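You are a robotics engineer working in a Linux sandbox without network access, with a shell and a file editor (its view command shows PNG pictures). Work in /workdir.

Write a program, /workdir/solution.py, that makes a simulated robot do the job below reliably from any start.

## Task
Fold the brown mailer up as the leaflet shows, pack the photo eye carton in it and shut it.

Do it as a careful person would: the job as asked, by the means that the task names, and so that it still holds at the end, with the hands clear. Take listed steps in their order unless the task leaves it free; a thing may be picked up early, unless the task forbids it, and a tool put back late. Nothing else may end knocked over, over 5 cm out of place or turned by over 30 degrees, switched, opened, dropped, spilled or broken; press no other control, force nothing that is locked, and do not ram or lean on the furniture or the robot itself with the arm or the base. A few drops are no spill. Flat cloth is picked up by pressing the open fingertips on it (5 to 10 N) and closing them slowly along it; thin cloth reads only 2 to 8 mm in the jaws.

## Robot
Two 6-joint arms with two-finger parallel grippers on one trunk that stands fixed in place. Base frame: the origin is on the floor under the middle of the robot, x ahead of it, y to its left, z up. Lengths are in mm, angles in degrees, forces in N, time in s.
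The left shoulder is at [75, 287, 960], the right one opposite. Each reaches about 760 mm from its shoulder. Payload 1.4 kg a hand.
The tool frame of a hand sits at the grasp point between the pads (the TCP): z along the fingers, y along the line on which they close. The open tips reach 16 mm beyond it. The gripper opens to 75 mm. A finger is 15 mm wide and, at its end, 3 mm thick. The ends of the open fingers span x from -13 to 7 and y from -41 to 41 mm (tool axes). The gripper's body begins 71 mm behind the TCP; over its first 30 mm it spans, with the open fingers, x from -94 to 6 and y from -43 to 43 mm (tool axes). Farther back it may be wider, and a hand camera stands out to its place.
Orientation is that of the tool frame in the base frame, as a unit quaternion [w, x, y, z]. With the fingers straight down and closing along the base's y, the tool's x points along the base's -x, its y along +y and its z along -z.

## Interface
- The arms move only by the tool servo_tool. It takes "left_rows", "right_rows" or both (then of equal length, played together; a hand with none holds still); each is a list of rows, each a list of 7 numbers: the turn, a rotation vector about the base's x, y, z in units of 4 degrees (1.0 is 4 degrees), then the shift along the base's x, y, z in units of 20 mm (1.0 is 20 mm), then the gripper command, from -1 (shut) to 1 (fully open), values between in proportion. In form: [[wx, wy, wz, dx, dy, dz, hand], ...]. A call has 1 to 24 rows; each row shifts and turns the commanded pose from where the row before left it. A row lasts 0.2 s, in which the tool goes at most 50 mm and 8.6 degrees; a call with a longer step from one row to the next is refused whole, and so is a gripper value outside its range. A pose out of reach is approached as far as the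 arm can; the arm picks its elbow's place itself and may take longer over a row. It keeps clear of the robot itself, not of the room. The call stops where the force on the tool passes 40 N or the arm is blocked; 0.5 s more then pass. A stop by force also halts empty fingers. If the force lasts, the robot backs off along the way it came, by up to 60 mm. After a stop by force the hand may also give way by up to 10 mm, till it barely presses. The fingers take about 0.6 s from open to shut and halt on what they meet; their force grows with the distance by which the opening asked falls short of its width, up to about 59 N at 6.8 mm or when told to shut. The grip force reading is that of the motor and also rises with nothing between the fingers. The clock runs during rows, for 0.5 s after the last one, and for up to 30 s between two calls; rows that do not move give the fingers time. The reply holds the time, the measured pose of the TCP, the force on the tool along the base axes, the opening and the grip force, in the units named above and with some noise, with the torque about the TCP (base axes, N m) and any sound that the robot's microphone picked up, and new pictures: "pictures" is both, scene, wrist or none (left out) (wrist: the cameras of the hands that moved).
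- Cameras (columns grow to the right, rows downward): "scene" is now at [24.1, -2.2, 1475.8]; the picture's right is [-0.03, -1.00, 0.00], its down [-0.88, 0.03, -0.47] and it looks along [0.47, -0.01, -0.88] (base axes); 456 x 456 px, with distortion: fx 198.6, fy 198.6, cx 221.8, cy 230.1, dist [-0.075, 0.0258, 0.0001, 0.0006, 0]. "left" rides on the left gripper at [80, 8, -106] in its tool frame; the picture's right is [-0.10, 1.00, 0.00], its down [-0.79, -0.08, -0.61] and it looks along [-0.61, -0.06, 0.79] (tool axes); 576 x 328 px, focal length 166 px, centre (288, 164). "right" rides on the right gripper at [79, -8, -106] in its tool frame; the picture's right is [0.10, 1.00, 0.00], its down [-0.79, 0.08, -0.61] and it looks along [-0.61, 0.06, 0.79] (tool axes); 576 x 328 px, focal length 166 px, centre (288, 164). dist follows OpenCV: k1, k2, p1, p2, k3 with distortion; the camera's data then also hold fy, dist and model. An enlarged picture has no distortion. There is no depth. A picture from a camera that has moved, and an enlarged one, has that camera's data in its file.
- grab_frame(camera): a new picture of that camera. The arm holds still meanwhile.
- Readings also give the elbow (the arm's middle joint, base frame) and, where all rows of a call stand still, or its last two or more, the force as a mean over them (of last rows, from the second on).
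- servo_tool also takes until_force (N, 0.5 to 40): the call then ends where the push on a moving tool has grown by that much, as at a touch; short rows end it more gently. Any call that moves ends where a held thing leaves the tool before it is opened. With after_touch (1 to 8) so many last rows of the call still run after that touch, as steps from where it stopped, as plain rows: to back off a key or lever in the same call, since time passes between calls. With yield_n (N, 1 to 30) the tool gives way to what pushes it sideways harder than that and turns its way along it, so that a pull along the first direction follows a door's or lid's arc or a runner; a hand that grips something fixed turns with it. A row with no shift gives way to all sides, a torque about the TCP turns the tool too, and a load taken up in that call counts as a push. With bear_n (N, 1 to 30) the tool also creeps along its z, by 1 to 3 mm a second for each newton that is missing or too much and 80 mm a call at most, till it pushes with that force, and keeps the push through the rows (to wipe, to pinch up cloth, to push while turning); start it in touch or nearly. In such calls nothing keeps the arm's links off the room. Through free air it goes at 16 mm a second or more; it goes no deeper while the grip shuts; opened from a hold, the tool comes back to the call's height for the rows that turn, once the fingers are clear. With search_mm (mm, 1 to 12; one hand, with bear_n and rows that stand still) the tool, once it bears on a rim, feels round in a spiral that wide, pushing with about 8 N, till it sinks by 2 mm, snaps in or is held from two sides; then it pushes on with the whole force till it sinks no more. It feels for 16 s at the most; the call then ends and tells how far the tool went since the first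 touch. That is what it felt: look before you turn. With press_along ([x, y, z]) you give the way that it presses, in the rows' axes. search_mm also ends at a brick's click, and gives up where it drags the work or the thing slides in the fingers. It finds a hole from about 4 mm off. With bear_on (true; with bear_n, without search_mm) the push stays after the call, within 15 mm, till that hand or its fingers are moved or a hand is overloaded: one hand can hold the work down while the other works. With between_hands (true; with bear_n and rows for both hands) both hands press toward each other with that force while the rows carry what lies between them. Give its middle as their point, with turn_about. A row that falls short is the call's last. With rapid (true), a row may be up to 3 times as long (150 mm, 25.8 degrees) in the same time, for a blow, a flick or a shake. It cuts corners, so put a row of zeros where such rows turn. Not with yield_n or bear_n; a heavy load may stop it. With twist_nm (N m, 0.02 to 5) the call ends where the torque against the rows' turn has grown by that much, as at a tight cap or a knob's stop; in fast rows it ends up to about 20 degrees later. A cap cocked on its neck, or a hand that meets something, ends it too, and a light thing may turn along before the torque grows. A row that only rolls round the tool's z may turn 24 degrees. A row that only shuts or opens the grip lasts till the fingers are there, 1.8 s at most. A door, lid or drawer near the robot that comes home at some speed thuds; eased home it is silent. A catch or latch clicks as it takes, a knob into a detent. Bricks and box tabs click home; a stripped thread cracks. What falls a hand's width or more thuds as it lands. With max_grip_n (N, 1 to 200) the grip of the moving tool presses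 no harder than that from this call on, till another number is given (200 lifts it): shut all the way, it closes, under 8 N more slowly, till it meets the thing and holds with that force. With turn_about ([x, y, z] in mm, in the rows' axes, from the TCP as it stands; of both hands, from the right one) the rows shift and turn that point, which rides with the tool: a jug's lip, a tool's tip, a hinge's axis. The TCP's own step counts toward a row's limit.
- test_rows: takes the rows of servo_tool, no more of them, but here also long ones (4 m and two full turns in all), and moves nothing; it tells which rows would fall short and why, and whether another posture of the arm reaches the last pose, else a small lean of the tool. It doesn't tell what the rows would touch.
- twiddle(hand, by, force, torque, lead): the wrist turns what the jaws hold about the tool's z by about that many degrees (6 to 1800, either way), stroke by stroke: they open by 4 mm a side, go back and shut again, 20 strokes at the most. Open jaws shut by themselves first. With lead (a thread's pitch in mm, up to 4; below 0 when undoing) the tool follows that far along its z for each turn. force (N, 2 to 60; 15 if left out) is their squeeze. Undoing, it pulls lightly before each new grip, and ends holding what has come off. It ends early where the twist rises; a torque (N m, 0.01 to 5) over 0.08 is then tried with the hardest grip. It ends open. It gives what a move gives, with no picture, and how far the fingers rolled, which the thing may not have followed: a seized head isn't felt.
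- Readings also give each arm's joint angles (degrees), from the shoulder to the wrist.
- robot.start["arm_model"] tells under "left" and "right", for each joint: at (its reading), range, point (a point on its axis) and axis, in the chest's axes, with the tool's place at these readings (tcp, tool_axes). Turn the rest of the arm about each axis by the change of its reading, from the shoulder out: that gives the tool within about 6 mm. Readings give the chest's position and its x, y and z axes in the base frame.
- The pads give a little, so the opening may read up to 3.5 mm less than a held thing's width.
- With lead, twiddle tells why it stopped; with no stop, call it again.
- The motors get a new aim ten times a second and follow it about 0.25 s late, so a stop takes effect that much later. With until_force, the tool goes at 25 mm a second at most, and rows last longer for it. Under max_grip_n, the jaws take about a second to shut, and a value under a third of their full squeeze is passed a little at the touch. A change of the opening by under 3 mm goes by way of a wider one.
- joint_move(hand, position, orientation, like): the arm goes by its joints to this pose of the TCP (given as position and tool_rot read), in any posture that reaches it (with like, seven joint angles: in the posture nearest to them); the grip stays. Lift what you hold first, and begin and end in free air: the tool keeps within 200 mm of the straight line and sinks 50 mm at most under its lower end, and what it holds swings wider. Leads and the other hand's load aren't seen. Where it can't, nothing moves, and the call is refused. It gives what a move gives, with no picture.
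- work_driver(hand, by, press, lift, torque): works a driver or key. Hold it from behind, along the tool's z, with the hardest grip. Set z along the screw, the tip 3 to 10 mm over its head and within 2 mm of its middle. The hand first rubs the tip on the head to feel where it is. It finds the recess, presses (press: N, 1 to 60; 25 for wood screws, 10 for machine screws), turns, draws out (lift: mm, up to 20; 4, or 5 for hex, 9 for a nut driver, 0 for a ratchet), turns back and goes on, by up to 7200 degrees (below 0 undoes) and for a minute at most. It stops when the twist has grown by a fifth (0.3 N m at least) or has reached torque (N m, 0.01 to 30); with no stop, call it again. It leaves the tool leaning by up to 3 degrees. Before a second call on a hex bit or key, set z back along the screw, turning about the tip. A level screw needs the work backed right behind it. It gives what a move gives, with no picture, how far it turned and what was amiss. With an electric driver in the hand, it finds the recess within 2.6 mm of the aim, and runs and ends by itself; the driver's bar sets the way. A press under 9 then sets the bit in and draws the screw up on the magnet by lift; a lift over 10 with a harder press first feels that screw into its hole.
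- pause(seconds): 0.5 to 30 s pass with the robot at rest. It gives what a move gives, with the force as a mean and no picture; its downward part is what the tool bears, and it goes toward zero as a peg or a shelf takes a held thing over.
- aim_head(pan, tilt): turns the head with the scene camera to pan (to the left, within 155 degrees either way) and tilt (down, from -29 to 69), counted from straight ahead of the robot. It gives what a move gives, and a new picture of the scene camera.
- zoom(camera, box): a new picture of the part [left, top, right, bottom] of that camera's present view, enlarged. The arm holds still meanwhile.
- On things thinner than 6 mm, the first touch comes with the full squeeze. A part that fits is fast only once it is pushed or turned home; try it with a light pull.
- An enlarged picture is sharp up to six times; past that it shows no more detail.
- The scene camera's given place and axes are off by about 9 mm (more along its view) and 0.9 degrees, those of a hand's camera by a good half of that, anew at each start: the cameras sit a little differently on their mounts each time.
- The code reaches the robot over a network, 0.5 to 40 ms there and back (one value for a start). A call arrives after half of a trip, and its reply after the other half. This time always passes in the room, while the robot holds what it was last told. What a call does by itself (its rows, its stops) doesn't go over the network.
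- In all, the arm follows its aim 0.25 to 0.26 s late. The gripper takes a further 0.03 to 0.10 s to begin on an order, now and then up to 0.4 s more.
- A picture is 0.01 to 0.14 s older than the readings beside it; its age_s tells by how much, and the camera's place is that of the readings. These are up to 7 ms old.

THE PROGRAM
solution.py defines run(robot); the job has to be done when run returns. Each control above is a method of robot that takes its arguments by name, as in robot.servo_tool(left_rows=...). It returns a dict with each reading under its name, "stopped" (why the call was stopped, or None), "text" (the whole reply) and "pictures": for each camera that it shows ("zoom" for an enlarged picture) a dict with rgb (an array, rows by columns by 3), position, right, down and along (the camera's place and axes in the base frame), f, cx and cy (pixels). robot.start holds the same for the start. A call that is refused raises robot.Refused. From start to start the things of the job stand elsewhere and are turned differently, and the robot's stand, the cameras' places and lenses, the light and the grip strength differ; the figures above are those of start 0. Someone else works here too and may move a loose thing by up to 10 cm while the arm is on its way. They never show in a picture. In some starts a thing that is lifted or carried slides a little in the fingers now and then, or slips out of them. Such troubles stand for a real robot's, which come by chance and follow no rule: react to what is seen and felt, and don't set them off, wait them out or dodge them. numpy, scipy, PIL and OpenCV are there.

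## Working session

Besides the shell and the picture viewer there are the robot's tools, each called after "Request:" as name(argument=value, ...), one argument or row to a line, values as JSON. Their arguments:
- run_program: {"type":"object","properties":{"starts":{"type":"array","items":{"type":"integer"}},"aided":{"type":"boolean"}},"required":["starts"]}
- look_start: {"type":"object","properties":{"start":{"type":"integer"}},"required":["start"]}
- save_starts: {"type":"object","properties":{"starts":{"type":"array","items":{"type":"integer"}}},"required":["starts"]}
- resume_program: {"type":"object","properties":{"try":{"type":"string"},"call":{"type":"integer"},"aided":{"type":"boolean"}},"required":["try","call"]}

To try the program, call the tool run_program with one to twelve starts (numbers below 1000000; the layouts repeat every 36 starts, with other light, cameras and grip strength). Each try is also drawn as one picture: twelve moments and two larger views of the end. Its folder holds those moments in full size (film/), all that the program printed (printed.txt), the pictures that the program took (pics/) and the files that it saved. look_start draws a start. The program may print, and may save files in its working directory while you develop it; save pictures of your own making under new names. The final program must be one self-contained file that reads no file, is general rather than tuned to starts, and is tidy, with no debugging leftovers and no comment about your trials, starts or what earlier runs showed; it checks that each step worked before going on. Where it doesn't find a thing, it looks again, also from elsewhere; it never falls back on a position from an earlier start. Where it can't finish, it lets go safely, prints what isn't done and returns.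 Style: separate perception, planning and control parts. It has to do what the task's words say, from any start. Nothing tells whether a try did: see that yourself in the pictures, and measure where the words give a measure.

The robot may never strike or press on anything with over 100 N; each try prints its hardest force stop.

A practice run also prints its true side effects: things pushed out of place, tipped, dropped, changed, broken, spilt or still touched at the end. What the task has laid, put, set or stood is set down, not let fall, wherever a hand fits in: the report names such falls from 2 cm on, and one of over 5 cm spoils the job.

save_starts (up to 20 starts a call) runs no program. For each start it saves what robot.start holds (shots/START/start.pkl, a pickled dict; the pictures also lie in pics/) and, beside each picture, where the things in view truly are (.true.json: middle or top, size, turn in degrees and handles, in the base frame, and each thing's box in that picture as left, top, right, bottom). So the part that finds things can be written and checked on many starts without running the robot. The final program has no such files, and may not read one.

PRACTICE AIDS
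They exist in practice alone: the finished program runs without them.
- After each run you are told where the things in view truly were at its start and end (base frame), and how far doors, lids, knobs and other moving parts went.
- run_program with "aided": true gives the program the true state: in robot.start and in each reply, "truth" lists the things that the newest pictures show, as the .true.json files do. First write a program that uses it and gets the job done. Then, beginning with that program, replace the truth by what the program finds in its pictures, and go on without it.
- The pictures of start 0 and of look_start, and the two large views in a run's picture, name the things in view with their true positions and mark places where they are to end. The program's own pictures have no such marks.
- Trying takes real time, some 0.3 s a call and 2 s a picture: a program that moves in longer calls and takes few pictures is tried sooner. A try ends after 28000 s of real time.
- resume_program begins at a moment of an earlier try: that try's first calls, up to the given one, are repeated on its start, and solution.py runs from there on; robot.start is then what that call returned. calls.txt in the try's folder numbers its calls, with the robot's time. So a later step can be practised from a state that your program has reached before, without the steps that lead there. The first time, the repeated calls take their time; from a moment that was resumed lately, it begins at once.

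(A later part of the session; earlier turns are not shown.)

```bash
cd /workdir && wc -l src/* && cat src/h_job.py
```

```text
   107 src/a_geom.py
   164 src/b_card.py
   139 src/c_arm.py
   309 src/d_see.py
   534 src/e_strokes.py
   253 src/f_places.py
   221 src/g_ctl.py
   393 src/h_job.py
  2120 total


# ----------------------------------------------------------------------------------- the job

WORK_AREA = vec(470, 40, TABLE)
GLANCES = (0, 62), (25, 55), (-25, 55)
CREASE_SCAN = {'ear': (-45, 115), 'outer': (0, 100), 'wing': (0, 130), 'flap': (-10, 110), 'lid': (-30, 95),
               'back': (0, 140), 'front': (0, 140), 'top': (0, 110), 'inner': (0, 110)}


def require(condition, complaint):
    if not condition:
        raise Failure(complaint)


class Job:
    """The steps of the job. Each one checks its result and can be begun anew with parked hands."""

    def __init__(self, robot):
        self.hands = Hands(robot)
        self.eyes = Eyes(robot, self.hands)
        self.mailer = self.carton = self.planner = self.places = None
        self.holder = self.grip = self.leaning_hand = None
        self.left_to_do = [
            ('find the mailer and the carton', 'survey'), ('learn where the hands are', 'calibrate'),
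            ('make room for the work', 'make_room'), ('crease the front and back walls', 'crease_walls'),
            ('stand the back wall up', 'raise_back'), ('stand the front wall up', 'raise_front'),
            *[(f'{text} on the {hand}', step, hand) for hand in HANDS
              for text, step in (('fold the ears in', 'tuck_ears'), ('lock the side wall', 'lock_side'))],
            ('pack the carton', 'pack'), *[(f'fold the {hand} wing', 'fold_wing', hand) for hand in HANDS],
            ('fold the flap', 'fold_flap'), ('shut the lid', 'shut_lid')]

    def work(self):
        while self.left_to_do:
            self.attempt(*self.left_to_do[0])
            self.left_to_do.pop(0)

    def attempt(self, text, step, *arguments, tries=4):
        for count in range(tries):
            try:
                if count and self.mailer:
                    self.look(search=True)
                return getattr(self, step)(*arguments)
            except Failure as failure:
                print(f'Trouble in the step "{text}": {failure}.')
                self.withdraw()
        raise Failure(text)

    def withdraw(self):
        """Let go of everything and park both hands."""
        for hand in sorted(HANDS, key=lambda hand: hand in (self.holder, self.leaning_hand)):
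            for _ in range(3):
                try:
                    self.hands.back_off(hand)
                    self.hands.park(hand)
                    break
                except Failure:
                    continue
        self.holder = self.leaning_hand = None

    def play(self, *strokes):
        self.hands.play(placed(chain(*strokes), self.mailer.place))

    def own_tip(self, hand):
        return self.mailer.place.local(self.hands.tip(hand)) * vec(SIGN[hand], 1, 1)

    # Looking

    def look(self, expected=None, doubtful=(), search=False):
        """Measure the mailer anew, starting from the expected angles; doubtful creases are scanned."""
        start = self.mailer.bent(expected or {})
        spreads = {name: 8.0 if name in (expected or ()) or name in doubtful else 2.5
                   for name in ('back', 'lid', 'front', *start.angles, *doubtful)}
        for search in (True,) if search else (False, True):
            view = self.eyes.scene(start.points(), 140 if search else 30)
            mailer = search_mailer(view, start, 130, np.arange(-45, 46, 5)) if search else start
            for name in doubtful:
                mailer = scan_crease(view, mailer, name, np.arange(*CREASE_SCAN[name.split()[-1]], 5.0))
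            mailer, share = fit_mailer(view, mailer, spreads)
            if share > 0.55:
                break
        require(share > 0.35, 'the mailer does not look as it should')
        self.mailer = mailer

    def find_blank(self):
        wide = self.eyes.scene(WORK_AREA[None], 520)
        mailer = search_mailer(wide, Mailer(Place(*WORK_AREA[:2], 0), {}), 330, np.arange(-180, 180, 5))
        close = self.eyes.scene(mailer.points(), 45)
        mailer, _ = fit_mailer(close, mailer, {})
        found = locate_camera(close, mailer.place, vec(12, 12, 12, 0.9, 0.9, 0.9))
        if found:
            self.eyes.learn(found[0])
            self.mailer = mailer
        return found

    def find_carton(self, floor=0.0):
        """Find the yellow carton: where it was, then on the whole table, then with the head turned."""
        home = self.hands.reply['head pan, tilt']
        for glance in ('near', 'wide', *GLANCES[1:]):
            if glance in GLANCES:
                self.eyes.aim(*glance)
            near = glance == 'near' and self.carton
            view = self.eyes.scene(self.carton.corners(), 130) if near else self.eyes.scene(WORK_AREA[None], 620)
            carton, miss = find_carton(view, view.yellow, floor)
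            if carton and (not near or miss > 2.5):
                view = self.eyes.scene(carton.corners(), 70)
                carton, miss = find_carton(view, view.yellow, floor)
            if glance in GLANCES:
                self.eyes.aim(*home)
            if miss < 6:
                self.carton = carton
                return
        raise Failure('the photo eye carton is not to be seen')

    def survey(self):
        self.hands.park(*HANDS)
        for glance in (None, *GLANCES):
            if glance:
                self.eyes.aim(*glance)
            if self.find_blank():
                break
        require(self.mailer, 'the mailer is not to be seen')
        wide = self.eyes.scene(self.mailer.place.world([(0, 0, 0)]) + vec(110, -60, 0), 470)
        edge, (green, _) = find_edge(wide, self.mailer.place), find_carton(wide, wide.green)
        require(edge, 'the edge of the table is not to be seen')
        self.planner = Planner(self.hands.arms, edge, find_leaflet(wide, self.mailer, edge), [green] if green else [])
        self.find_carton()

    def calibrate(self, chosen=slice(None)):
        """Fit each arm's errors to what its camera sees of the flat blank."""
        for hand, arm in self.hands.arms.items():
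            place, sightings = self.mailer.place, []
            for goal in list(self.planner.lookouts(hand, place))[chosen]:
                self.hands.play([stroke(hand, goal, speed=35, spin=7), stroke(hand, goal)])
                view, mount = self.eyes.wrist(hand)
                found = locate_camera(view, place, vec(15, 15, 15, 4, 4, 4))
                if found:
                    weight = np.linalg.inv(np.linalg.cholesky(found[1] + np.diag(vec(0.5, 0.5, 0.4, 0.09, 0.09, 0.08) ** 2)))
                    sightings.append(Sighting(self.hands.joints(hand), self.hands.lead(hand), mount, view.position,
                                              view.rot, weight))
                    arm.learn(arm.sightings + sightings)
            self.hands.play([stroke(hand, raised(self.hands.goal[hand], 70), speed=35)])
            self.hands.park(hand)
            self.look()
            unmoved = np.abs(self.mailer.place.values() - place.values()).max() < 2.5
            arm.sightings += sightings if unmoved else []
            arm.learn(arm.sightings)
            require(len(arm.sightings) >= 4, 'the hand did not get enough views of the blank')

    # Sliding and holding

    def slide_carton(self, target):
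        start = self.carton.place
        outline = self.carton._replace(place=Place(0, 0, 0)).shell() - TABLE * EZ
        route = self.planner.route(outline, start, target)
        paths = {'right': self.planner.pressing('right', route, (0, 0, self.carton.size[2]), 24, force=5)[0]}
        self.hands.hover(paths, 90, 45)
        view, _ = self.eyes.wrist('right')
        seen, _ = find_carton(view, view.yellow)
        if seen and np.linalg.norm(seen.place.origin - start.origin) < 15:
            self.hands.drag(paths)
        else:
            self.hands.hover(paths, 90)
        self.hands.park('right')
        self.find_carton()

    def make_room(self):
        """Plan the places of the work, and slide the carton aside if it is in their way."""
        for _ in range(3):
            self.places, margin = self.planner.places(self.mailer.place, [self.carton])
            if margin > 0.75:
                return
            places, better = self.planner.places(self.mailer.place, [])
            if better < margin + 0.2:
                return
            shapes = [self.mailer] + [Mailer(places[name], stage.angles) for name, stage in self.planner.stages.items()]
            self.slide_carton(self.planner.spare_spot(self.carton, np.vstack([shape.points(RIM[::3]) for shape in shapes])))
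        self.places, _ = self.planner.places(self.mailer.place, [self.carton])

    def slide_to_edge(self):
        """Slide the blank till its front wall overhangs the table."""
        target = self.places['scoop']
        for _ in range(6):
            start = self.mailer.place
            rim = self.planner.edge.beyond(start.world((SCOOP_GRIP.x, -109.3, 0)))
            if abs(rim + OVERHANG) < 7 and np.abs((start.values() - target.values()) * vec(1, 1, 4)).max() < 18:
                return
            route = self.planner.route(card_points(self.mailer.angles, RIM[::4]), start, target, [self.carton])
            paths = self.planner.drag_blank(route, [self.carton])
            self.hands.hover(paths, 100, 30)
            self.look()
            if np.linalg.norm(self.mailer.place.origin - start.origin) < 12:
                self.hands.drag(paths)
                self.mailer = self.mailer._replace(place=target)
            else:
                self.hands.hover(paths, 100)
            self.hands.park(*HANDS)
            self.look(search=True)
        raise Failure('the blank does not slide to the edge')

    def check_grip(self):
        """Make sure that the holder still pinches the front wall, and note where."""
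        rot, shift = panel_poses(self.mailer.angles)['front']
        x, y, z = (self.own_tip(self.holder) - shift) @ rot
        require(0.8 < self.hands.opening(self.holder) < 5 and abs(z) < 8 and -104 < y < -66,
                'the front wall is not between the fingers')
        self.grip = self.grip._replace(x=x, y=y)

    def let_go(self):
        hand = self.holder or self.leaning_hand
        if hand:
            self.play(leave_front(hand, self.grip, self.mailer.angle('front')) if self.holder else leave_wall(hand))
            self.holder = self.leaning_hand = None
            self.hands.park(hand)

    def pinch_front(self, hand, stage):
        """Get the front wall between the fingers; a flat one is scooped up at the table's edge."""
        self.let_go()
        self.look()
        self.grip, angle = SCOOP_GRIP if stage == 'walls' else HOLD_GRIP[hand], self.mailer.angle('front')
        if angle < 38:
            self.slide_to_edge()
            if abs(self.mailer.angle('back')) + abs(angle) < 5:
                self.calibrate(slice(1, None, 2))
                self.slide_to_edge()
            self.holder = hand
            self.play(scoop_front())
            self.look({'front': 55}, ['front'])
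        else:
            self.holder, end = hand, 90 if angle > 70 else angle
            self.play(take_front(hand, self.grip, angle), [stroke(hand, front_grip(self.grip, end, 6))])
            self.look({'front': end})
        self.check_grip()

    def bring(self, stage, hand):
        """Hold the mailer by its front wall at the place of a stage."""
        if self.holder != hand:
            self.pinch_front(hand, stage)
        start, target = self.mailer.place, self.places[stage]
        if np.abs((start.values() - target.values()) * vec(1, 1, 3)).max() > 14:
            self.hands.park(OTHER[hand])
            self.hands.play(carry(hand, self.grip, 55 if self.mailer.angle('front') < 70 else 90, start, target))
            self.mailer = self.mailer._replace(place=target)
            self.look()
            self.check_grip()

    def lean_on(self, hand):
        """Hold the tray by a side wall at its last place."""
        if self.leaning_hand != hand:
            self.let_go()
            self.hands.park(*HANDS)
            self.look()
            self.leaning_hand = hand
            self.play(hold_wall(hand))
            self.look()
            require(abs(self.own_tip(hand)[2] - 56) < 7, 'the hand has missed the side wall')

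    # Folding

    def crease_walls(self):
        self.bring('walls', 'right')
        self.play(pitch_floor(self.grip))
        self.look({'front': 70, 'back': 30}, ['back'])
        require(self.mailer.angle('back') > 15, 'the back wall is not creased')
        self.check_grip()

    def raise_back(self):
        self.bring('walls', 'right')
        self.play(push_back_over(self.grip, self.mailer.angle('back')))
        self.play(crush_back(self.grip, self.own_tip('left')))
        self.look({'front': 92, 'back': 85, 'left back ear': -20, 'right back ear': -20}, ['back'])
        require(self.mailer.angle('back') > 72, 'the back wall does not stand')
        self.check_grip()

    def raise_front(self):
        self.bring('walls', 'right')
        self.play(push_front_over(self.grip))
        self.holder = None
        self.play(crush_front(self.own_tip('right')))
        self.hands.park(*HANDS)
        self.look({'front': 85, 'left front ear': -20, 'right front ear': -20}, ['front'])
        require(self.mailer.angle('front') > 70, 'the front wall does not stand')

    def tuck_ears(self, hand):
        ears = [f'{hand} {wall} ear' for wall in ('front', 'back')]
        self.bring(hand, OTHER[hand])
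        self.play(fold_ears(hand))
        self.look({ear: 80 for ear in ears}, ['back', *ears])
        require(min(map(self.mailer.angle, ears)) > 55, 'an ear sticks out')
        self.check_grip()

    def lock_side(self, hand):
        outer = f'{hand} outer'
        self.bring(hand, OTHER[hand])
        self.play(roll_box(self.holder, self.grip))
        self.look({outer: 25}, [outer])
        self.check_grip()
        require(self.mailer.angle(outer) > 12, 'the side wall is not creased')
        self.play(raise_side(hand), stand_lid_up(hand), roll_side_in(hand))
        clicks = self.hands.clicks
        for _ in range(4):
            if self.hands.clicks == clicks:
                self.play(squeeze_side(hand, self.own_tip(hand)[2]))
                self.play(rub_side_down(hand, self.own_tip(hand)[2]))
        self.play(leave_side(hand))
        self.look({**shut_side(hand), 'back': 85}, [outer])
        if self.hands.clicks == clicks and self.mailer.angle(outer) > 80:
            self.play(press_side_top(hand))
        require(self.hands.clicks > clicks and self.mailer.angle(outer) > 80, 'the tabs have not clicked home')

    # Packing and shutting

    def carton_is_packed(self):
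        view = self.eyes.scene(self.mailer.points(), 30)
        carton, miss = find_carton(view, view.yellow, 2 * HALF)
        return carton and miss < 8 and (np.abs(self.mailer.place.local(carton.corners()))[:, :2] < (92, 62)).all()

    def pack(self):
        if self.holder:
            self.bring('lid', self.holder)
            self.let_go()
        self.hands.park(*HANDS)
        self.look()
        if self.carton_is_packed():
            return
        self.find_carton()
        for _ in range(5):
            grip, drop, margin = self.planner.transfer(self.carton, self.mailer)
            if margin < 0.3:
                self.slide_carton(self.planner.spare_spot(self.carton, self.mailer.points(RIM[::3]), 470))
                continue
            self.hands.play([stroke('right', raised(grip, 70), speed=30, spin=8, settle=3)])
            view, _ = self.eyes.wrist('right')
            seen, miss = find_carton(view, view.yellow)
            if miss < 4 and np.linalg.norm(seen.place.origin - self.carton.place.origin) < 12:
                break
            self.hands.park('right')
            self.find_carton()
        else:
            raise Failure('the hand does not get at the carton')
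        width = self.carton.size[1]
        grip = moved(grip, *(seen.place.origin - self.carton.place.origin))
        for item in chain(grip_carton(grip, width), bring_carton(grip, drop, width, self.mailer)):
            self.hands.play([item])
            require(self.hands.opening('right') > width - 4.5, 'the carton is not between the fingers')
        self.hands.play(set_carton_down(drop, width, self.mailer))
        self.hands.park('right')
        self.look()
        require(self.carton_is_packed(), 'the carton does not lie in the tray')

    def lid_angles(self):
        return {name: self.mailer.angle(name) for name in ('back', 'lid')}

    def fold_wing(self, hand):
        wing = f'{hand} wing'
        self.lean_on(OTHER[hand])
        self.look(doubtful=[wing])
        if self.mailer.angle(wing) < 25:
            self.play(bend_wing(hand, self.lid_angles()))
        self.play(crush_wing(hand, self.lid_angles(), max(self.mailer.angle(wing), 47)))
        self.hands.park(hand)
        self.look({wing: 92}, [wing])
        require(self.mailer.angle(wing) > 72, 'the wing sticks out')

    def fold_flap(self):
        self.lean_on('left')
        self.play(bend_flap('right', self.lid_angles(), max(self.mailer.angle('flap'), 0)))
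        self.hands.park('right')
        self.look({'flap': 53}, ['flap'])
        require(self.mailer.angle('flap') > 35, 'the flap is not creased')

    def shut_lid(self):
        def now():
            return to_own(self.hands.anchor('right'), self.mailer.place, 'right')

        self.lean_on('left')
        self.play(lower_lid('right', sum(self.lid_angles().values()) - 90, self.mailer.angle('flap')))
        self.play(enter_flap('right', now()))
        self.play(press_lid('right', now()))
        self.hands.park('right')
        self.let_go()
        self.look({'back': 90, 'lid': 90, 'flap': 92}, ['lid'])
        require(sum(self.lid_angles().values()) > 174, 'the lid does not stay shut')


def run(robot):
    job = Job(robot)
    try:
        job.work()
        print('The mailer is folded, packed and shut.')
    except (Failure, robot.Refused) as trouble:
        job.withdraw()
        print(f'Gave up ({trouble}). Not done:', '; '.join(step[0] for step in job.left_to_do))
```

```bash
cd /workdir && cat src/e_strokes.py
```

```text
# ---------------------------------------------------------------------- planning: the strokes
# Strokes are written in the mailer's frame as for the right hand. The left hand plays them
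# mirrored, so that x points to each hand's own side. A lean is the tool's tilt toward x, its
# tilt toward y and the heading of its own x.

Goal = namedtuple('Goal', 'tip rot opening force')
Stroke = namedtuple('Stroke', 'paths speed spin settle track')
Grip = namedtuple('Grip', 'x y slant side')   # a pinch on the front wall
SCOOP_GRIP = Grip(62, -82, 15, -1)
HOLD_GRIP = {'left': Grip(48, -82, 36, 1), 'right': Grip(62, -82, 36, 1)}
LID_HINGE = vec(12, 55.3, 54.4)
TUCK_SLANT = 33


def stroke(hand, *goals, speed=20, spin=6, settle=None, track=None):
    return Stroke({hand: goals}, speed, spin, settle, track)


def load(force=(0, 0, 0), moment=(0, 0, 0), arm=(0, 0, 0)):
    return np.r_[force, moment + np.cross(arm, force)].astype(float)


def leaning(toward_x, toward_y, heading):
    back = unit(vec(sin(toward_x) / cos(toward_x), sin(toward_y) / cos(toward_y), 1))
    tilt = turn(unit(np.cross(EZ, back)), np.degrees(np.arccos(min(back[2], 1))))
    return tilt @ axes(-EZ, vec(cos(heading), sin(heading), 0))


def at(tip, lean, opening=0, force=(0, 0, 0)):
    return Goal(vec(*tip), leaning(*lean), opening, load(force))


def on_panel(name, angles, spot):
    rot, shift = panel_poses(angles)[name]
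    return shift + rot @ vec(*spot)


def pinch(name, angles, spot, slant, side, opening=0):
    """The fingers on both faces of a panel, slanting away from its outward direction."""
    rot, shift = panel_poses(angles)[name]
    outward = vec(*PANELS[name].outward, 0)
    along = np.cross(EZ, outward)
    back, across = outward * cos(slant) + along * sin(slant), along * cos(slant) - outward * sin(slant)
    return Goal(shift + rot @ vec(*spot, 0), rot @ axes(-back, across * side), opening, NO_FORCE)


def moved(goal, *shift):
    return goal._replace(tip=goal.tip + vec(*shift))


def drawn_back(goal, distance):
    return goal._replace(tip=goal.tip - goal.rot[:, 2] * distance)


def partway(start, end, share):
    return Goal(start.tip + (end.tip - start.tip) * share, blend(start.rot, end.rot, share),
                start.opening + (end.opening - start.opening) * share, start.force + (end.force - start.force) * share)


def swung(goal, rot, pivot):
    return goal._replace(tip=pivot + rot @ (goal.tip - pivot), rot=rot @ goal.rot)


def mirror(goal):
    flip = vec(-1, 1, 1)
    return Goal(flip * goal.tip, flip[:, None] * goal.rot * vec(1, -1, 1), goal.opening, goal.force * np.r_[flip, -flip])


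def to_world(goal, place, hand):
    goal = goal if hand == 'right' else mirror(goal)
    return Goal(place.world(goal.tip), place.rot @ goal.rot, goal.opening, (goal.force.reshape(2, 3) @ place.rot.T).ravel())


def to_own(goal, place, hand):
    goal = Goal(place.local(goal.tip), place.rot.T @ goal.rot, goal.opening, (goal.force.reshape(2, 3) @ place.rot).ravel())
    return goal if hand == 'right' else mirror(goal)


def placed(strokes, place):
    for item in strokes:
        yield item._replace(paths={hand: [to_world(goal, place, hand) for goal in goals]
                                   for hand, goals in item.paths.items()})


def hand_gap(goal, points):
    """About how far each point is from the fingers, the gripper's body and the camera."""
    x, y, z = ((points - goal.tip) @ goal.rot).T
    depth, aside = -z, np.abs(y) - goal.opening / 2
    finger = np.max([-depth, depth - 90, x - 7, 0.71 * (-x - 8 - depth), -aside, 0.95 * (aside - 3 - 0.32 * depth)], 0)
    body = np.max([85 - depth, depth - 190, x - 7, -x - 94, np.abs(y) - 48], 0)
    camera = np.max([np.abs(depth - 130) - 18, -x, x - 100, np.abs(y) - 22], 0)
    return np.min([finger, body, camera], 0)


def hold_down(hand, spot, lean, force=18, height=80):
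    yield stroke(hand, at((*spot, height), lean), at((*spot, 14), lean), speed=25, settle=2)
    yield stroke(hand, at((*spot, 2), lean), speed=6)
    yield stroke(hand, at((*spot, 2), lean, 0, (0, 0, -force)))


def let_up(hand, spot, lean):
    yield stroke(hand, at((*spot, 2), lean), at((*spot, 12), lean))


def front_grip(grip, angle, down=0, opening=0, back=0):
    goal = pinch('front', {'front': angle}, (grip.x, grip.y - back), grip.slant, grip.side, opening)
    return goal._replace(force=load((0, 0, -down)))


def take_front(hand, grip, angle):
    yield stroke(hand, front_grip(grip, angle, 0, 40, 60), front_grip(grip, angle, 0, 40, 40), settle=2)
    yield stroke(hand, front_grip(grip, angle, 0, 40), speed=10)
    yield stroke(hand, front_grip(grip, angle))


def leave_front(hand, grip, angle=90):
    yield stroke(hand, front_grip(grip, angle), front_grip(grip, angle, 0, 24))
    above = front_grip(grip, angle, 0, 24, 45)
    yield stroke(hand, above, moved(above, 30, 0, 20))


def carry(hand, grip, angle, start, end):
    """Slide the mailer by its front wall; these strokes are in the base frame."""
    goal = moved(front_grip(grip, angle), 0, 0, 4)
    yield stroke(hand, *[to_world(goal, between(start, end, s), hand) for s in np.linspace(0, 1, 5)], speed=8, spin=3)
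    yield stroke(hand, to_world(front_grip(grip, angle, 6), end, hand), speed=3)


SCOOP_HOLD = (30, -30), (22, 8, 0)
PITCH_HOLD = (40, 86), (27, 25, 25)
FLOOR_HOLD = (55, 16), (22, -6, 0)


def scoop_front(grip=SCOOP_GRIP, tilt=35):
    """Put a finger under the front wall where it overhangs the table, raise it and pinch it."""
    down, inward = vec(0, sin(tilt), -cos(tilt)), vec(0, cos(tilt), sin(tilt))

    def under(angle, depth, opening, force=0.0, gap=0):
        rim = on_panel('front', {'front': angle}, (grip.x, -109.3 - gap, -HALF))
        return Goal(rim + down * depth + inward * opening / 2, front_grip(grip, 90 - tilt).rot, opening,
                    load(force * (inward + 0.3 * vec(0, sin(angle), cos(angle)))))

    yield from hold_down('left', *SCOOP_HOLD)
    yield stroke('right', under(0, -60, 75, gap=12), under(0, -10, 75, gap=12), speed=35, settle=1.5)
    yield stroke('right', under(0, 18, 75, gap=10), under(0, 18, 75), speed=6)
    rise = [under(*row) for row in ((6, 18, 75, 1.3), (12, 18, 75, 2.5), (20, 19, 75, 3), (28, 20, 70, 3),
                                    (36, 22, 60, 3), (45, 25, 45, 3), (53, 30, 24, 3.5))]
    yield stroke('right', *rise, speed=5)
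    yield stroke('right', front_grip(grip, 55, 0, 10, -3)._replace(force=0.6 * rise[-1].force),
                 *[front_grip(grip, 55, back=-3)] * 3)
    yield from let_up('left', *SCOOP_HOLD)
    yield stroke('left', at((40, 0, 60), SCOOP_HOLD[1]), at((130, 70, 90), (30, 10, 10)), speed=25)


def pitch_floor(grip, top=88):
    """Break the back crease: the left hand holds the back wall flat while the right stands the floor up."""
    def pitched(front, pitch, down=0.0, peak=0):
        rot, pivot = turn(EX, -pitch), vec(0, 56.5, HALF)
        goal = swung(front_grip(grip, front), rot, pivot)
        moment, hinge = crease_moment('front', front, 55), pivot + rot @ vec(62, -113, 0)
        lift = (crease_moment('back', pitch, peak) - moment + 14 * cos(pitch)) / 113
        return goal._replace(force=load(rot @ vec(0, down, lift), -moment * EX, hinge - goal.tip))

    yield from hold_down('left', *PITCH_HOLD, height=50)
    yield stroke('right', *[pitched(55 - 0.8 * p, p, 1.5) for p in (5, 15, 30, 45, 60, 75, top)], speed=10)
    yield stroke('right', pitched(0, 70, 1, top), pitched(20, 46, 1, top), speed=15)
    yield from let_up('left', *PITCH_HOLD)
    yield stroke('left', at((150, 90, 100), (35, 10, 25)), speed=25)
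    yield stroke('right', *[pitched(*row)._replace(force=NO_FORCE) for row in ((30, 35), (43, 20), (55, 5))],
                 front_grip(grip, 62, 2), front_grip(grip, 70, 5), speed=12)


BACK_ROWS = np.array([row for row in np.vstack([RIM[:, :3], GRID]) if hangs_on(NAMES[int(row[0])], 'back')])
WALL_LEANS = {'back': ((18, 22, -35), (5, 2, -30)), 'front': ((20, -20, -40), (22, -10, -25))}


def clear_of_back(goal, angle, way):
    """The goal, shifted along a way till the hand just clears the back wall and the lid."""
    points = card_points({'back': angle}, BACK_ROWS, -HALF)
    for _ in range(90):
        if hand_gap(goal, points).min() >= -0.3:
            break
        goal = moved(goal, *way)
    return goal


def behind_back(angle, radius, lean, moment):
    push = moment / radius * vec(0, -sin(angle) - 0.35 * cos(angle), cos(angle) - 0.35 * sin(angle))
    goal = at(on_panel('back', {'back': angle}, (68, 56.5 + radius, -4.5)), lean, 0, push)
    return clear_of_back(goal, angle, (0, sin(angle), -cos(angle)))


def against_holder(grip, rows):
    """The left hand goes through goals while the right, on the front wall, takes up their push."""
    holds = []
    for goal, angle in rows:
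        hold, push = front_grip(grip, angle, 6), mirror(goal)
        holds.append(hold._replace(force=hold.force - load(push.force[:3] * LEVEL, arm=(push.tip - hold.tip) * LEVEL)))
    return Stroke({'left': [goal for goal, _ in rows], 'right': holds}, 10, 6, None, None)


def push_back_over(grip, start):
    """Reach under the lid and push the back wall up and over the floor."""
    def under(angle, depth, toward_y, force=0.5):
        tip = 74, 46 + 154 * cos(angle), HALF + 154 * sin(angle) - depth
        return clear_of_back(at(tip, (36, toward_y, -85), 0, (0, -force, 0)), angle, EY)

    start = np.clip(start, 22, 68)
    entry = moved(under(start, 40, -4, 0), 0, 20, 0)
    way = [moved(entry, 100, -60, 105), moved(entry, 75, -10, 70), moved(entry, 45, 0, 20), entry]
    yield Stroke({'left': way, 'right': [front_grip(grip, 92, 6)]}, 20, 6, None, None)
    rows = [(start, 40, -4)] + [row for row in ((42, 38, -2), (55, 36, 0), (68, 36, 8)) if row[0] > start + 3]
    yield against_holder(grip, [(under(*row), 92) for row in rows])
    for rows in (((76, 95, (35, 26, -70), 80, 92), (82, 66, (33, 38, -50), 110, 92), (95, 52, (32, 42, -35), 150, 88)),
                 ((108, 48, (28, 38, -35), 170, 75), (120, 47, (24, 32, -35), 170, 60), (134, 47, (18, 22, -35), 185, 52))):
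        yield against_holder(grip, [(behind_back(*row[:4]), row[4]) for row in rows])


def crush_wall(hand, wall, tip, meanwhile=()):
    """Press a wall that lies over the floor nearly flat, so that it will spring back to upright."""
    way, (first, second) = PANELS[wall].outward[1], WALL_LEANS[wall]
    arm = tip[1] * way - 56.5, tip[2] - HALF
    radius = np.hypot(*arm)

    def press(angle, force, lean=second, inward=0.2):
        spot = tip[0], way * (56.5 + radius * cos(angle)), HALF + radius * sin(angle)
        return at(spot, lean, 0, (0, -way * force * inward, -force))

    yield stroke(hand, press(bearing(arm) + 4, 8, first, 0.15), speed=5)
    yield from meanwhile
    yield stroke(hand, press(138, 12, first), press(141, 14), speed=5, spin=3)
    yield stroke(hand, press(147, 20), press(160, 32), press(160, 32), speed=5)
    yield stroke(hand, press(143, 8, inward=0.1), press(138, 7, first, 0.1), speed=5, spin=3)


def crush_back(grip, tip):
    """The right hand makes room while the back wall is crushed, and holds again as it comes up."""
    away = [front_grip(grip, 48, 0, 30, -2), front_grip(grip, 48, 0, 30, 34)]
    away.append(moved(away[1], 110, 25, 20))
    yield stroke('right', against_holder(grip, [(behind_back(134, 47, (18, 22, -35), 185), 48)]).paths['right'][0])
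    yield from crush_wall('left', 'back', tip, [stroke('right', *away)])
    yield stroke('right', *away[::-1], speed=15)
    yield stroke('right', front_grip(grip, 48))
    yield stroke('right', front_grip(grip, 48, 6))
    rows = ((130, 47, (18, 22, -35), 90, 48), (118, 48, (24, 26, -40), 60, 55), (104, 50, (28, 28, -55), 30, 70),
            (90, 56, (33, 22, -72), 0, 85), (76, 60, (36, 22, -80), 0, 92))
    yield against_holder(grip, [(behind_back(*row[:4]), row[4]) for row in rows])
    yield stroke('left', at((160, 95, 80), (30, 15, -80)), at((150, 5, 125), (20, 0, -70)))


def before_front(angle, force=0.0, radius=45, gap=5):
    tip = on_panel('front', {'front': angle}, (58, -56.5 - radius, -gap))
    return at(tip, WALL_LEANS['front'][0], 0, (0, force * sin(angle), force * cos(angle)))


def push_front_over(grip):
    yield stroke('left', at((90, 14, 100), FLOOR_HOLD[1]))
    yield from hold_down('left', *FLOOR_HOLD, force=28, height=65)
    yield stroke('right', front_grip(grip, 100), spin=5)
    yield stroke('right', front_grip(grip, 58))
    yield stroke('right', front_grip(grip, 58, 0, 20), front_grip(grip, 58, 0, 20, 45))
    yield stroke('right', before_front(58, 0, 85, 25), before_front(58, 0, 45, 20), speed=15, settle=1.5)
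    yield stroke('right', before_front(75, 1), before_front(100, 2.2), speed=6)
    yield stroke('right', before_front(120, 3.4), before_front(133, 4, gap=3), speed=6)


def crush_front(tip):
    yield from crush_wall('right', 'front', tip)
    yield stroke('right', before_front(120, 1), before_front(100), before_front(88, gap=12),
                 before_front(88, 0, 80, 12), speed=8)
    yield from let_up('left', *FLOOR_HOLD)
    yield stroke('left', at((62, 0, 75), FLOOR_HOLD[1]), at((150, 0, 90), FLOOR_HOLD[1]))


BEHIND, BEFORE, BESIDE = (42, 0, -80), (27, 8, 10), (38, 0, 0)


def fold_ears(hand, height=25):
    """Bend each ear in with a fingertip, then push both far in with the open fingers."""
    def ear(way, angle, lean, radius=42, gap=9):
        return at((90 + radius * cos(angle) + gap * sin(angle),
                   way * (56.5 - radius * sin(angle) + gap * cos(angle)), height), lean)

    def both(x, opening, force=0.0):
        return at((x, 0, height), BESIDE, opening, (-force, 0, 0.2 * force))

    yield stroke(hand, at((175, 50, 70), BEHIND), at((170, 105, 40), BEHIND), at((133, 105, height), BEHIND),
                 speed=25, settle=2.5)
    yield stroke(hand, *[ear(1, a, BEHIND, r) for a, r in ((0, 44), (30, 42), (60, 40), (85, 38))], speed=8)
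    yield stroke(hand, at((150, 0, height + 15), BEHIND), at((150, -45, 62), BEFORE), at((140, -84, 50), BEFORE),
                 at((130, -84, height), BEFORE))
    yield stroke(hand, *[ear(-1, a, BEFORE, r, gap) for a, r, gap in ((0, 44, 6), (30, 42, 7), (60, 40, 9), (85, 38, 11))],
                 speed=8)
    yield stroke(hand, both(155, 0), both(155, 75), settle=2)
    yield stroke(hand, both(125, 75, 1.5), both(103, 62, 4.5), speed=7)
    yield stroke(hand, both(85, 68, 4), both(66, 75, 2.5), speed=7)
    yield stroke(hand, both(100, 66), both(135, 66), speed=10)
    yield stroke(hand, at((255, 30, 110), (30, 10, -90)), speed=25)


def roll_box(holder, grip, top=52):
    """Break the crease of the far side wall by rolling the box onto it."""
    pivot = vec(-93, 0, HALF)

    def rolled(angle):
        goal = swung(front_grip(grip, 90), turn(EY, -angle), pivot)
        return goal._replace(force=load(-EZ, -110 * EY, pivot - goal.tip))

    yield stroke(holder, *[rolled(top * s) for s in (0.1, 0.25, 0.5, 0.75, 1)], speed=10)
    yield stroke(holder, *[rolled(top * s) for s in (0.75, 0.5, 0.25)], front_grip(grip, 90, 2),
                 front_grip(grip, 87, 8), speed=12)


def raise_side(hand):
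    def behind(angle, lean, y=8, radius=94):
        return at((93 + radius * cos(angle) + 5 * sin(angle), y, HALF + radius * sin(angle) - 5 * cos(angle)), lean)

    under = 45, 10, -98
    yield stroke(hand, at((228, 8, 80), under), at((218, 8, 15), under), settle=2.5)
    yield stroke(hand, at((186, 8, 20), under), at((180, 8, 40), under), speed=10)
    yield stroke(hand, behind(38, under, radius=90), behind(55, (43, 8, -98)), behind(75, (35, 2, -96)),
                 behind(90, (22, -5, -95), 0), speed=10)


def stand_lid_up(hand):
    """One finger keeps the side wall up while the other pulls the lid forward, which lowers the back ear."""
    def spread(x, y, lean, opening=75):
        goal = at((x, y, 95), lean, opening)
        return moved(goal, *(-goal.rot[:, 1] * opening / 2))

    way = [spread(97, 30, (26, 0, -90), 20), spread(98, 40, (32, 0, -60)), spread(100, 40, (36, 0, -30)),
           spread(101, 36, (38, 0, -5))]
    yield stroke(hand, *way, speed=15)
    yield stroke(hand, spread(101, -32, (38, 0, -5)), speed=10)
    yield stroke(hand, *[moved(goal, 0, -18, 0) for goal in way[::-1]], spread(97, -10, (22, -10, -95), 0), speed=15)


def astride(x, z, opening, down=0.0, inward=0.0, tilt=0):
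    """The fingers on both sides of a side wall, the inner one at x."""
    return at((x + opening / 2, -6, z), (tilt, -17, -90), opening, (-inward, 0, -down))


def roll_side_in(hand):
    """Push the inner wall over the ears and down while the outer finger keeps the outer wall up."""
    def over(angle, lean):
        return at((93 - 36 * sin(angle) + 5 * cos(angle), -14, 54.5 + 36 * cos(angle) + 5 * sin(angle)), lean)

    yield stroke(hand, over(25, (15, -15, -92)), over(50, (8, -17, -90)), over(70, (0, -17, -90)), speed=8)
    yield stroke(hand, astride(56, 68, 42, 2, 2), astride(47, 58, 50, 2), speed=6)
    yield stroke(hand, astride(48, 42, 49, 2), astride(56, 28, 41, 1.5, tilt=-2), speed=5)
    yield stroke(hand, astride(65, 20, 33, 1, tilt=-4), speed=4)


def squeeze_side(hand, height):
    """Pinch the foot of the double wall while rising, so that its tabs ride over the floor to their slots."""
    rows = (72, 1, 26), (79, 2, 19), (85.5, 3, 12), (86.5, 3, 8), (86.5, 3, 8)
    yield stroke(hand, *[astride(x, height + rise, opening, -1, tilt=-5) for x, rise, opening in rows], speed=2)


def rub_side_down(hand, height):
    """Push down and ease the pinch: as the fingers slip, they draw the tabs into the slots."""
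    yield stroke(hand, *[astride(90.5 - opening / 2, height - 4, opening, 12, tilt=-4) for opening in (8, 8, 9.5, 11, 12.5, 14)])
    yield stroke(hand, astride(78, 12, 19, 1, tilt=-4))


def leave_side(hand):
    yield stroke(hand, astride(72, 20, 35), astride(72, 90, 35), at((200, -10, 125), (20, -10, -85), 35))


def press_side_top(hand, force=14):
    yield stroke(hand, at((200, -10, 125), (20, -10, -85)), astride(85.5, 90, 0), astride(85.5, 68, 0), settle=1)
    yield stroke(hand, astride(85.5, 57, 0), speed=4)
    yield stroke(hand, astride(85.5, 56, 0, force, 2))
    yield stroke(hand, astride(85.5, 57, 0), astride(85.5, 90, 0), at((200, -10, 125), (20, -10, -85)), speed=15)


WALL_HOLD = 33, -5, -90


def hold_wall(hand, force=20):
    """Hold the tray down by the top of a side wall."""
    yield stroke(hand, at((180, -20, 130), WALL_HOLD), at((135, -20, 110), WALL_HOLD), at((90.5, 0, 66), WALL_HOLD), settle=1)
    yield stroke(hand, at((90.5, 0, 57), WALL_HOLD), speed=4)
    yield stroke(hand, at((90.5, 0, 57), WALL_HOLD, 0, (0, 0, -force)))


def leave_wall(hand):
    yield stroke(hand, at((90.5, 0, 57), WALL_HOLD), at((90.5, 0, 70), WALL_HOLD), speed=8)
    yield stroke(hand, at((135, -20, 110), WALL_HOLD), at((180, -20, 130), WALL_HOLD))


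def bend_wing(hand, lid, top=95):
    """Pinch the wing and turn it forward."""
    axis = -panel_poses(lid)['lid'][0][:, 1] * crease_length('right wing')

    def held(angle, opening=0, back=0, moment=0.0):
        goal = pinch('right wing', {**lid, 'right wing': angle}, (109.4, 178), 45, -1, opening)
        return drawn_back(goal, back)._replace(force=load(moment=axis * moment))

    yield stroke(hand, moved(held(0, 50, 30), 45, 0, 0), held(0, 50, 30), speed=25, settle=2)
    yield stroke(hand, held(0, 50), speed=10)
    yield stroke(hand, held(0))
    yield stroke(hand, held(15, moment=1), held(30, moment=0.6),
                 *[held(a, moment=0.45) for a in np.linspace(30, top, 8)[1:]], speed=5, spin=4)
    rest = 0.58 * top
    yield stroke(hand, *[held(a) for a in np.linspace(top, rest, 4)[1:]])
    yield stroke(hand, held(rest, 16), held(rest, 16, 45), speed=12)


def crush_wing(hand, lid, rest=47):
    """Straddle lid and wing and squeeze them flat, so that the wing will spring back to square."""
    rot = panel_poses(lid)['lid'][0]

    def around(angle, force=0.0, radius=35, out=0, gap=16, width=None):
        opening = (width or radius * sin(angle)) + gap
        goal = pinch('lid', lid, (92.4 + radius * cos(angle) + out, 178), -45, -1, opening)
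        return Goal(goal.tip + rot[:, 2] * (opening / 2 - gap), goal.rot, opening,
                    load(rot @ vec(-sin(angle), 0, cos(angle)) * 0.65 * force))

    start = min(rest - 10, 70)
    yield stroke(hand, moved(around(start, out=22), 0, 0, 12), around(start, out=22), settle=2)
    yield stroke(hand, around(start), around((start + 90) / 2, 1.5, 33), around(90, 2.5, 32), speed=6)
    yield stroke(hand, around(115, 3, 33, gap=14), around(135, 3, 36, gap=9), speed=6)
    yield stroke(hand, around(150, 1, 36, gap=4), *[around(180, 0, 30, gap=1.5, width=6)._replace(opening=3)] * 2, speed=4)
    yield stroke(hand, around(150, gap=6), around(130, gap=10), around(110), around(90), around(70), speed=6)
    yield stroke(hand, around(70, out=35), speed=15)


def bend_flap(hand, lid, start=0, tool=68, back=-52, fore=10):
    """Pinch the flap, turn it forward, and swing the lid back beneath it to fold it further."""
    def held(tilt, turned, opening=0, out=0, moment=0.0, pull=0.0):
        angles = {'back': lid['back'], 'lid': tilt + 90 - lid['back'], 'flap': turned - tilt}
        goal = drawn_back(pinch('flap', angles, (12, 245.7), -38, -1, opening), out)
        return goal._replace(force=load((0, pull * cos(tilt), pull * sin(tilt)), 154 * moment * EX))

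    tilt = lid['back'] + lid['lid'] - 90
    first = tilt + start
    yield stroke(hand, moved(held(tilt, first, 56, 10), 110, 0, 0), held(tilt, first, 56, 10), settle=2)
    yield stroke(hand, held(tilt, first, 56), speed=10)
    yield stroke(hand, held(tilt, first))
    turns = [held(tilt, t, moment=1 if t < 20 else 0.5) for t in (15, 30, 43, 55, tool) if t > first or t == tool]
    yield stroke(hand, *turns, speed=5, spin=4)
    yield stroke(hand, held(tilt - 14, tool, moment=0.5, pull=2),
                 *[held(t, tool, moment=0.6, pull=1.5) for t in np.linspace(-28, back, 3)], speed=6)
    yield stroke(hand, *[held(t, tool, moment=0.3) for t in np.linspace(back, fore, 6)[1:]], speed=8)
    yield stroke(hand, held(0, 60))
    yield stroke(hand, held(0, 60, 20), held(0, 60, 20, 45), speed=12)


def over_lid(rear, tilt, opening, force=(0, 0, 0)):
    """The open hand across lid and flap, with its rear finger on this spot of the lid."""
    rot = turn(EX, tilt)
    return Goal(rear + rot @ vec(0, -opening / 2, 7 * sin(TUCK_SLANT)),
                rot @ axes(-vec(sin(TUCK_SLANT), 0, cos(TUCK_SLANT)), EX), opening, load(force))


def lower_lid(hand, start, flap):
    """Bring the lid down with the rear finger and curl the flap under it with the front one."""
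    def lid_frame(tilt, back=91):
        rot, shift = panel_poses({'back': back, 'lid': tilt + 90 - back})['lid']
        return rot, shift + rot @ vec(LID_HINGE[0], 218.7, 0)

    def pushing(tilt, hand_tilt=0, force=0.0, back=91):
        rot, crease = lid_frame(tilt, back)
        return over_lid(crease + rot @ vec(0, -33, -HALF), hand_tilt, 75, rot[:, 2] * force)

    def curling(tilt, angle, rear, radius, inward):
        rot, crease = lid_frame(tilt)
        rear = crease + rot @ vec(0, -rear, -HALF)
        span = rear - crease - rot @ turn(EX, angle) @ vec(0, radius, -HALF)
        return over_lid(rear, bearing(span[1:]), np.linalg.norm(span), (0, inward, -0.8))

    first = pushing(np.clip(start, 0, 45), back=85)
    yield stroke(hand, moved(first, 0, 10, 50), moved(first, 0, 8, 0), settle=1.5)
    rows = (10, 0, 0.3), (20, 0, 0.5), (35, 0, 0.8), (47, -2, 1), (58, -5, 1)
    for row in rows:
        if row[0] > min(start, 45):
            yield stroke(hand, pushing(*row), track=7 if row[0] < 40 else 5)
    yield stroke(hand, curling(58, min(flap, 70), 33, 37, 0), curling(58, 75, 34, 36, 0.3), curling(59, 92, 35, 35, 0.8),
                 curling(60, 110, 36, 35, 1), track=4)


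def lid_hold(goal):
    """For a hand across the lid: the lid's tilt, the rear finger's radius and the hand's tilt."""
    hand_tilt = bearing(-goal.rot[1:, 1])
    arm = goal.tip - over_lid(LID_HINGE, hand_tilt, goal.opening).tip
    return bearing((arm[2], -arm[1])) + 1.2, np.hypot(*arm[1:]), hand_tilt


def on_lid(tilt, radius, hand_tilt, opening, force):
    return over_lid(LID_HINGE + radius * vec(0, -sin(tilt - 1.2), cos(tilt - 1.2)), hand_tilt, opening,
                    force * vec(0, -cos(tilt), -sin(tilt)))


def enter_flap(hand, now, end=71):
    tilt, radius, hand_tilt = lid_hold(now)
    yield stroke(hand, *[on_lid(tilt + (end - tilt) * s, radius, hand_tilt + (end - tilt) * s, now.opening, 1.2)
                         for s in (0.5, 1)], track=3)


def press_lid(hand, now):
    tilt, radius, hand_tilt = lid_hold(now)
    yield stroke(hand, on_lid(tilt + 1, radius, hand_tilt - 8, now.opening + 8, 1.3),
                 on_lid(tilt + 3, radius, hand_tilt - 20, now.opening + 22, 1.5), on_lid(tilt + 7, radius, 2, 68, 1.5),
                 on_lid(86, radius, 0, 68, 2), on_lid(93, radius, 0, 68, 3), track=4)
    shut = on_lid(90, radius, 0, 68, 0)
    yield stroke(hand, shut, moved(shut, 0, 0, 20), speed=4)
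    yield stroke(hand, moved(shut, 40, 0, 80), moved(shut, 170, 0, 90))


def raised(goal, height, opening=None):
    return moved(goal, 0, 0, height)._replace(opening=goal.opening if opening is None else opening)


def grip_carton(grip, width):
    yield stroke('right', raised(grip, 35), settle=2)
    yield stroke('right', grip, speed=8)
    yield stroke('right', *[raised(grip, 0, width - 6)] * 2)


def bring_carton(grip, drop, width, mailer):
    """Carry the carton low over the table, over the side wall and down to just above the floor."""
    beside = moved(drop, *(mailer.place.world((190, -10, 0)) - drop.tip) * LEVEL)
    opening = width - 6
    yield stroke('right', raised(grip, 40, opening), raised(beside, 45, opening), raised(beside, 66, opening), speed=15)
    yield stroke('right', raised(drop, 66, opening), raised(drop, 14, opening), speed=15, settle=2)


def set_carton_down(drop, width, mailer):
    yield stroke('right', raised(drop, 0, width - 6)._replace(force=load(-4 * EZ)), speed=4)
    yield stroke('right', raised(drop, 1))
    yield stroke('right', raised(drop, 75), moved(raised(drop, 90), *(60 * mailer.place.rot[:, 0])), speed=15)
```

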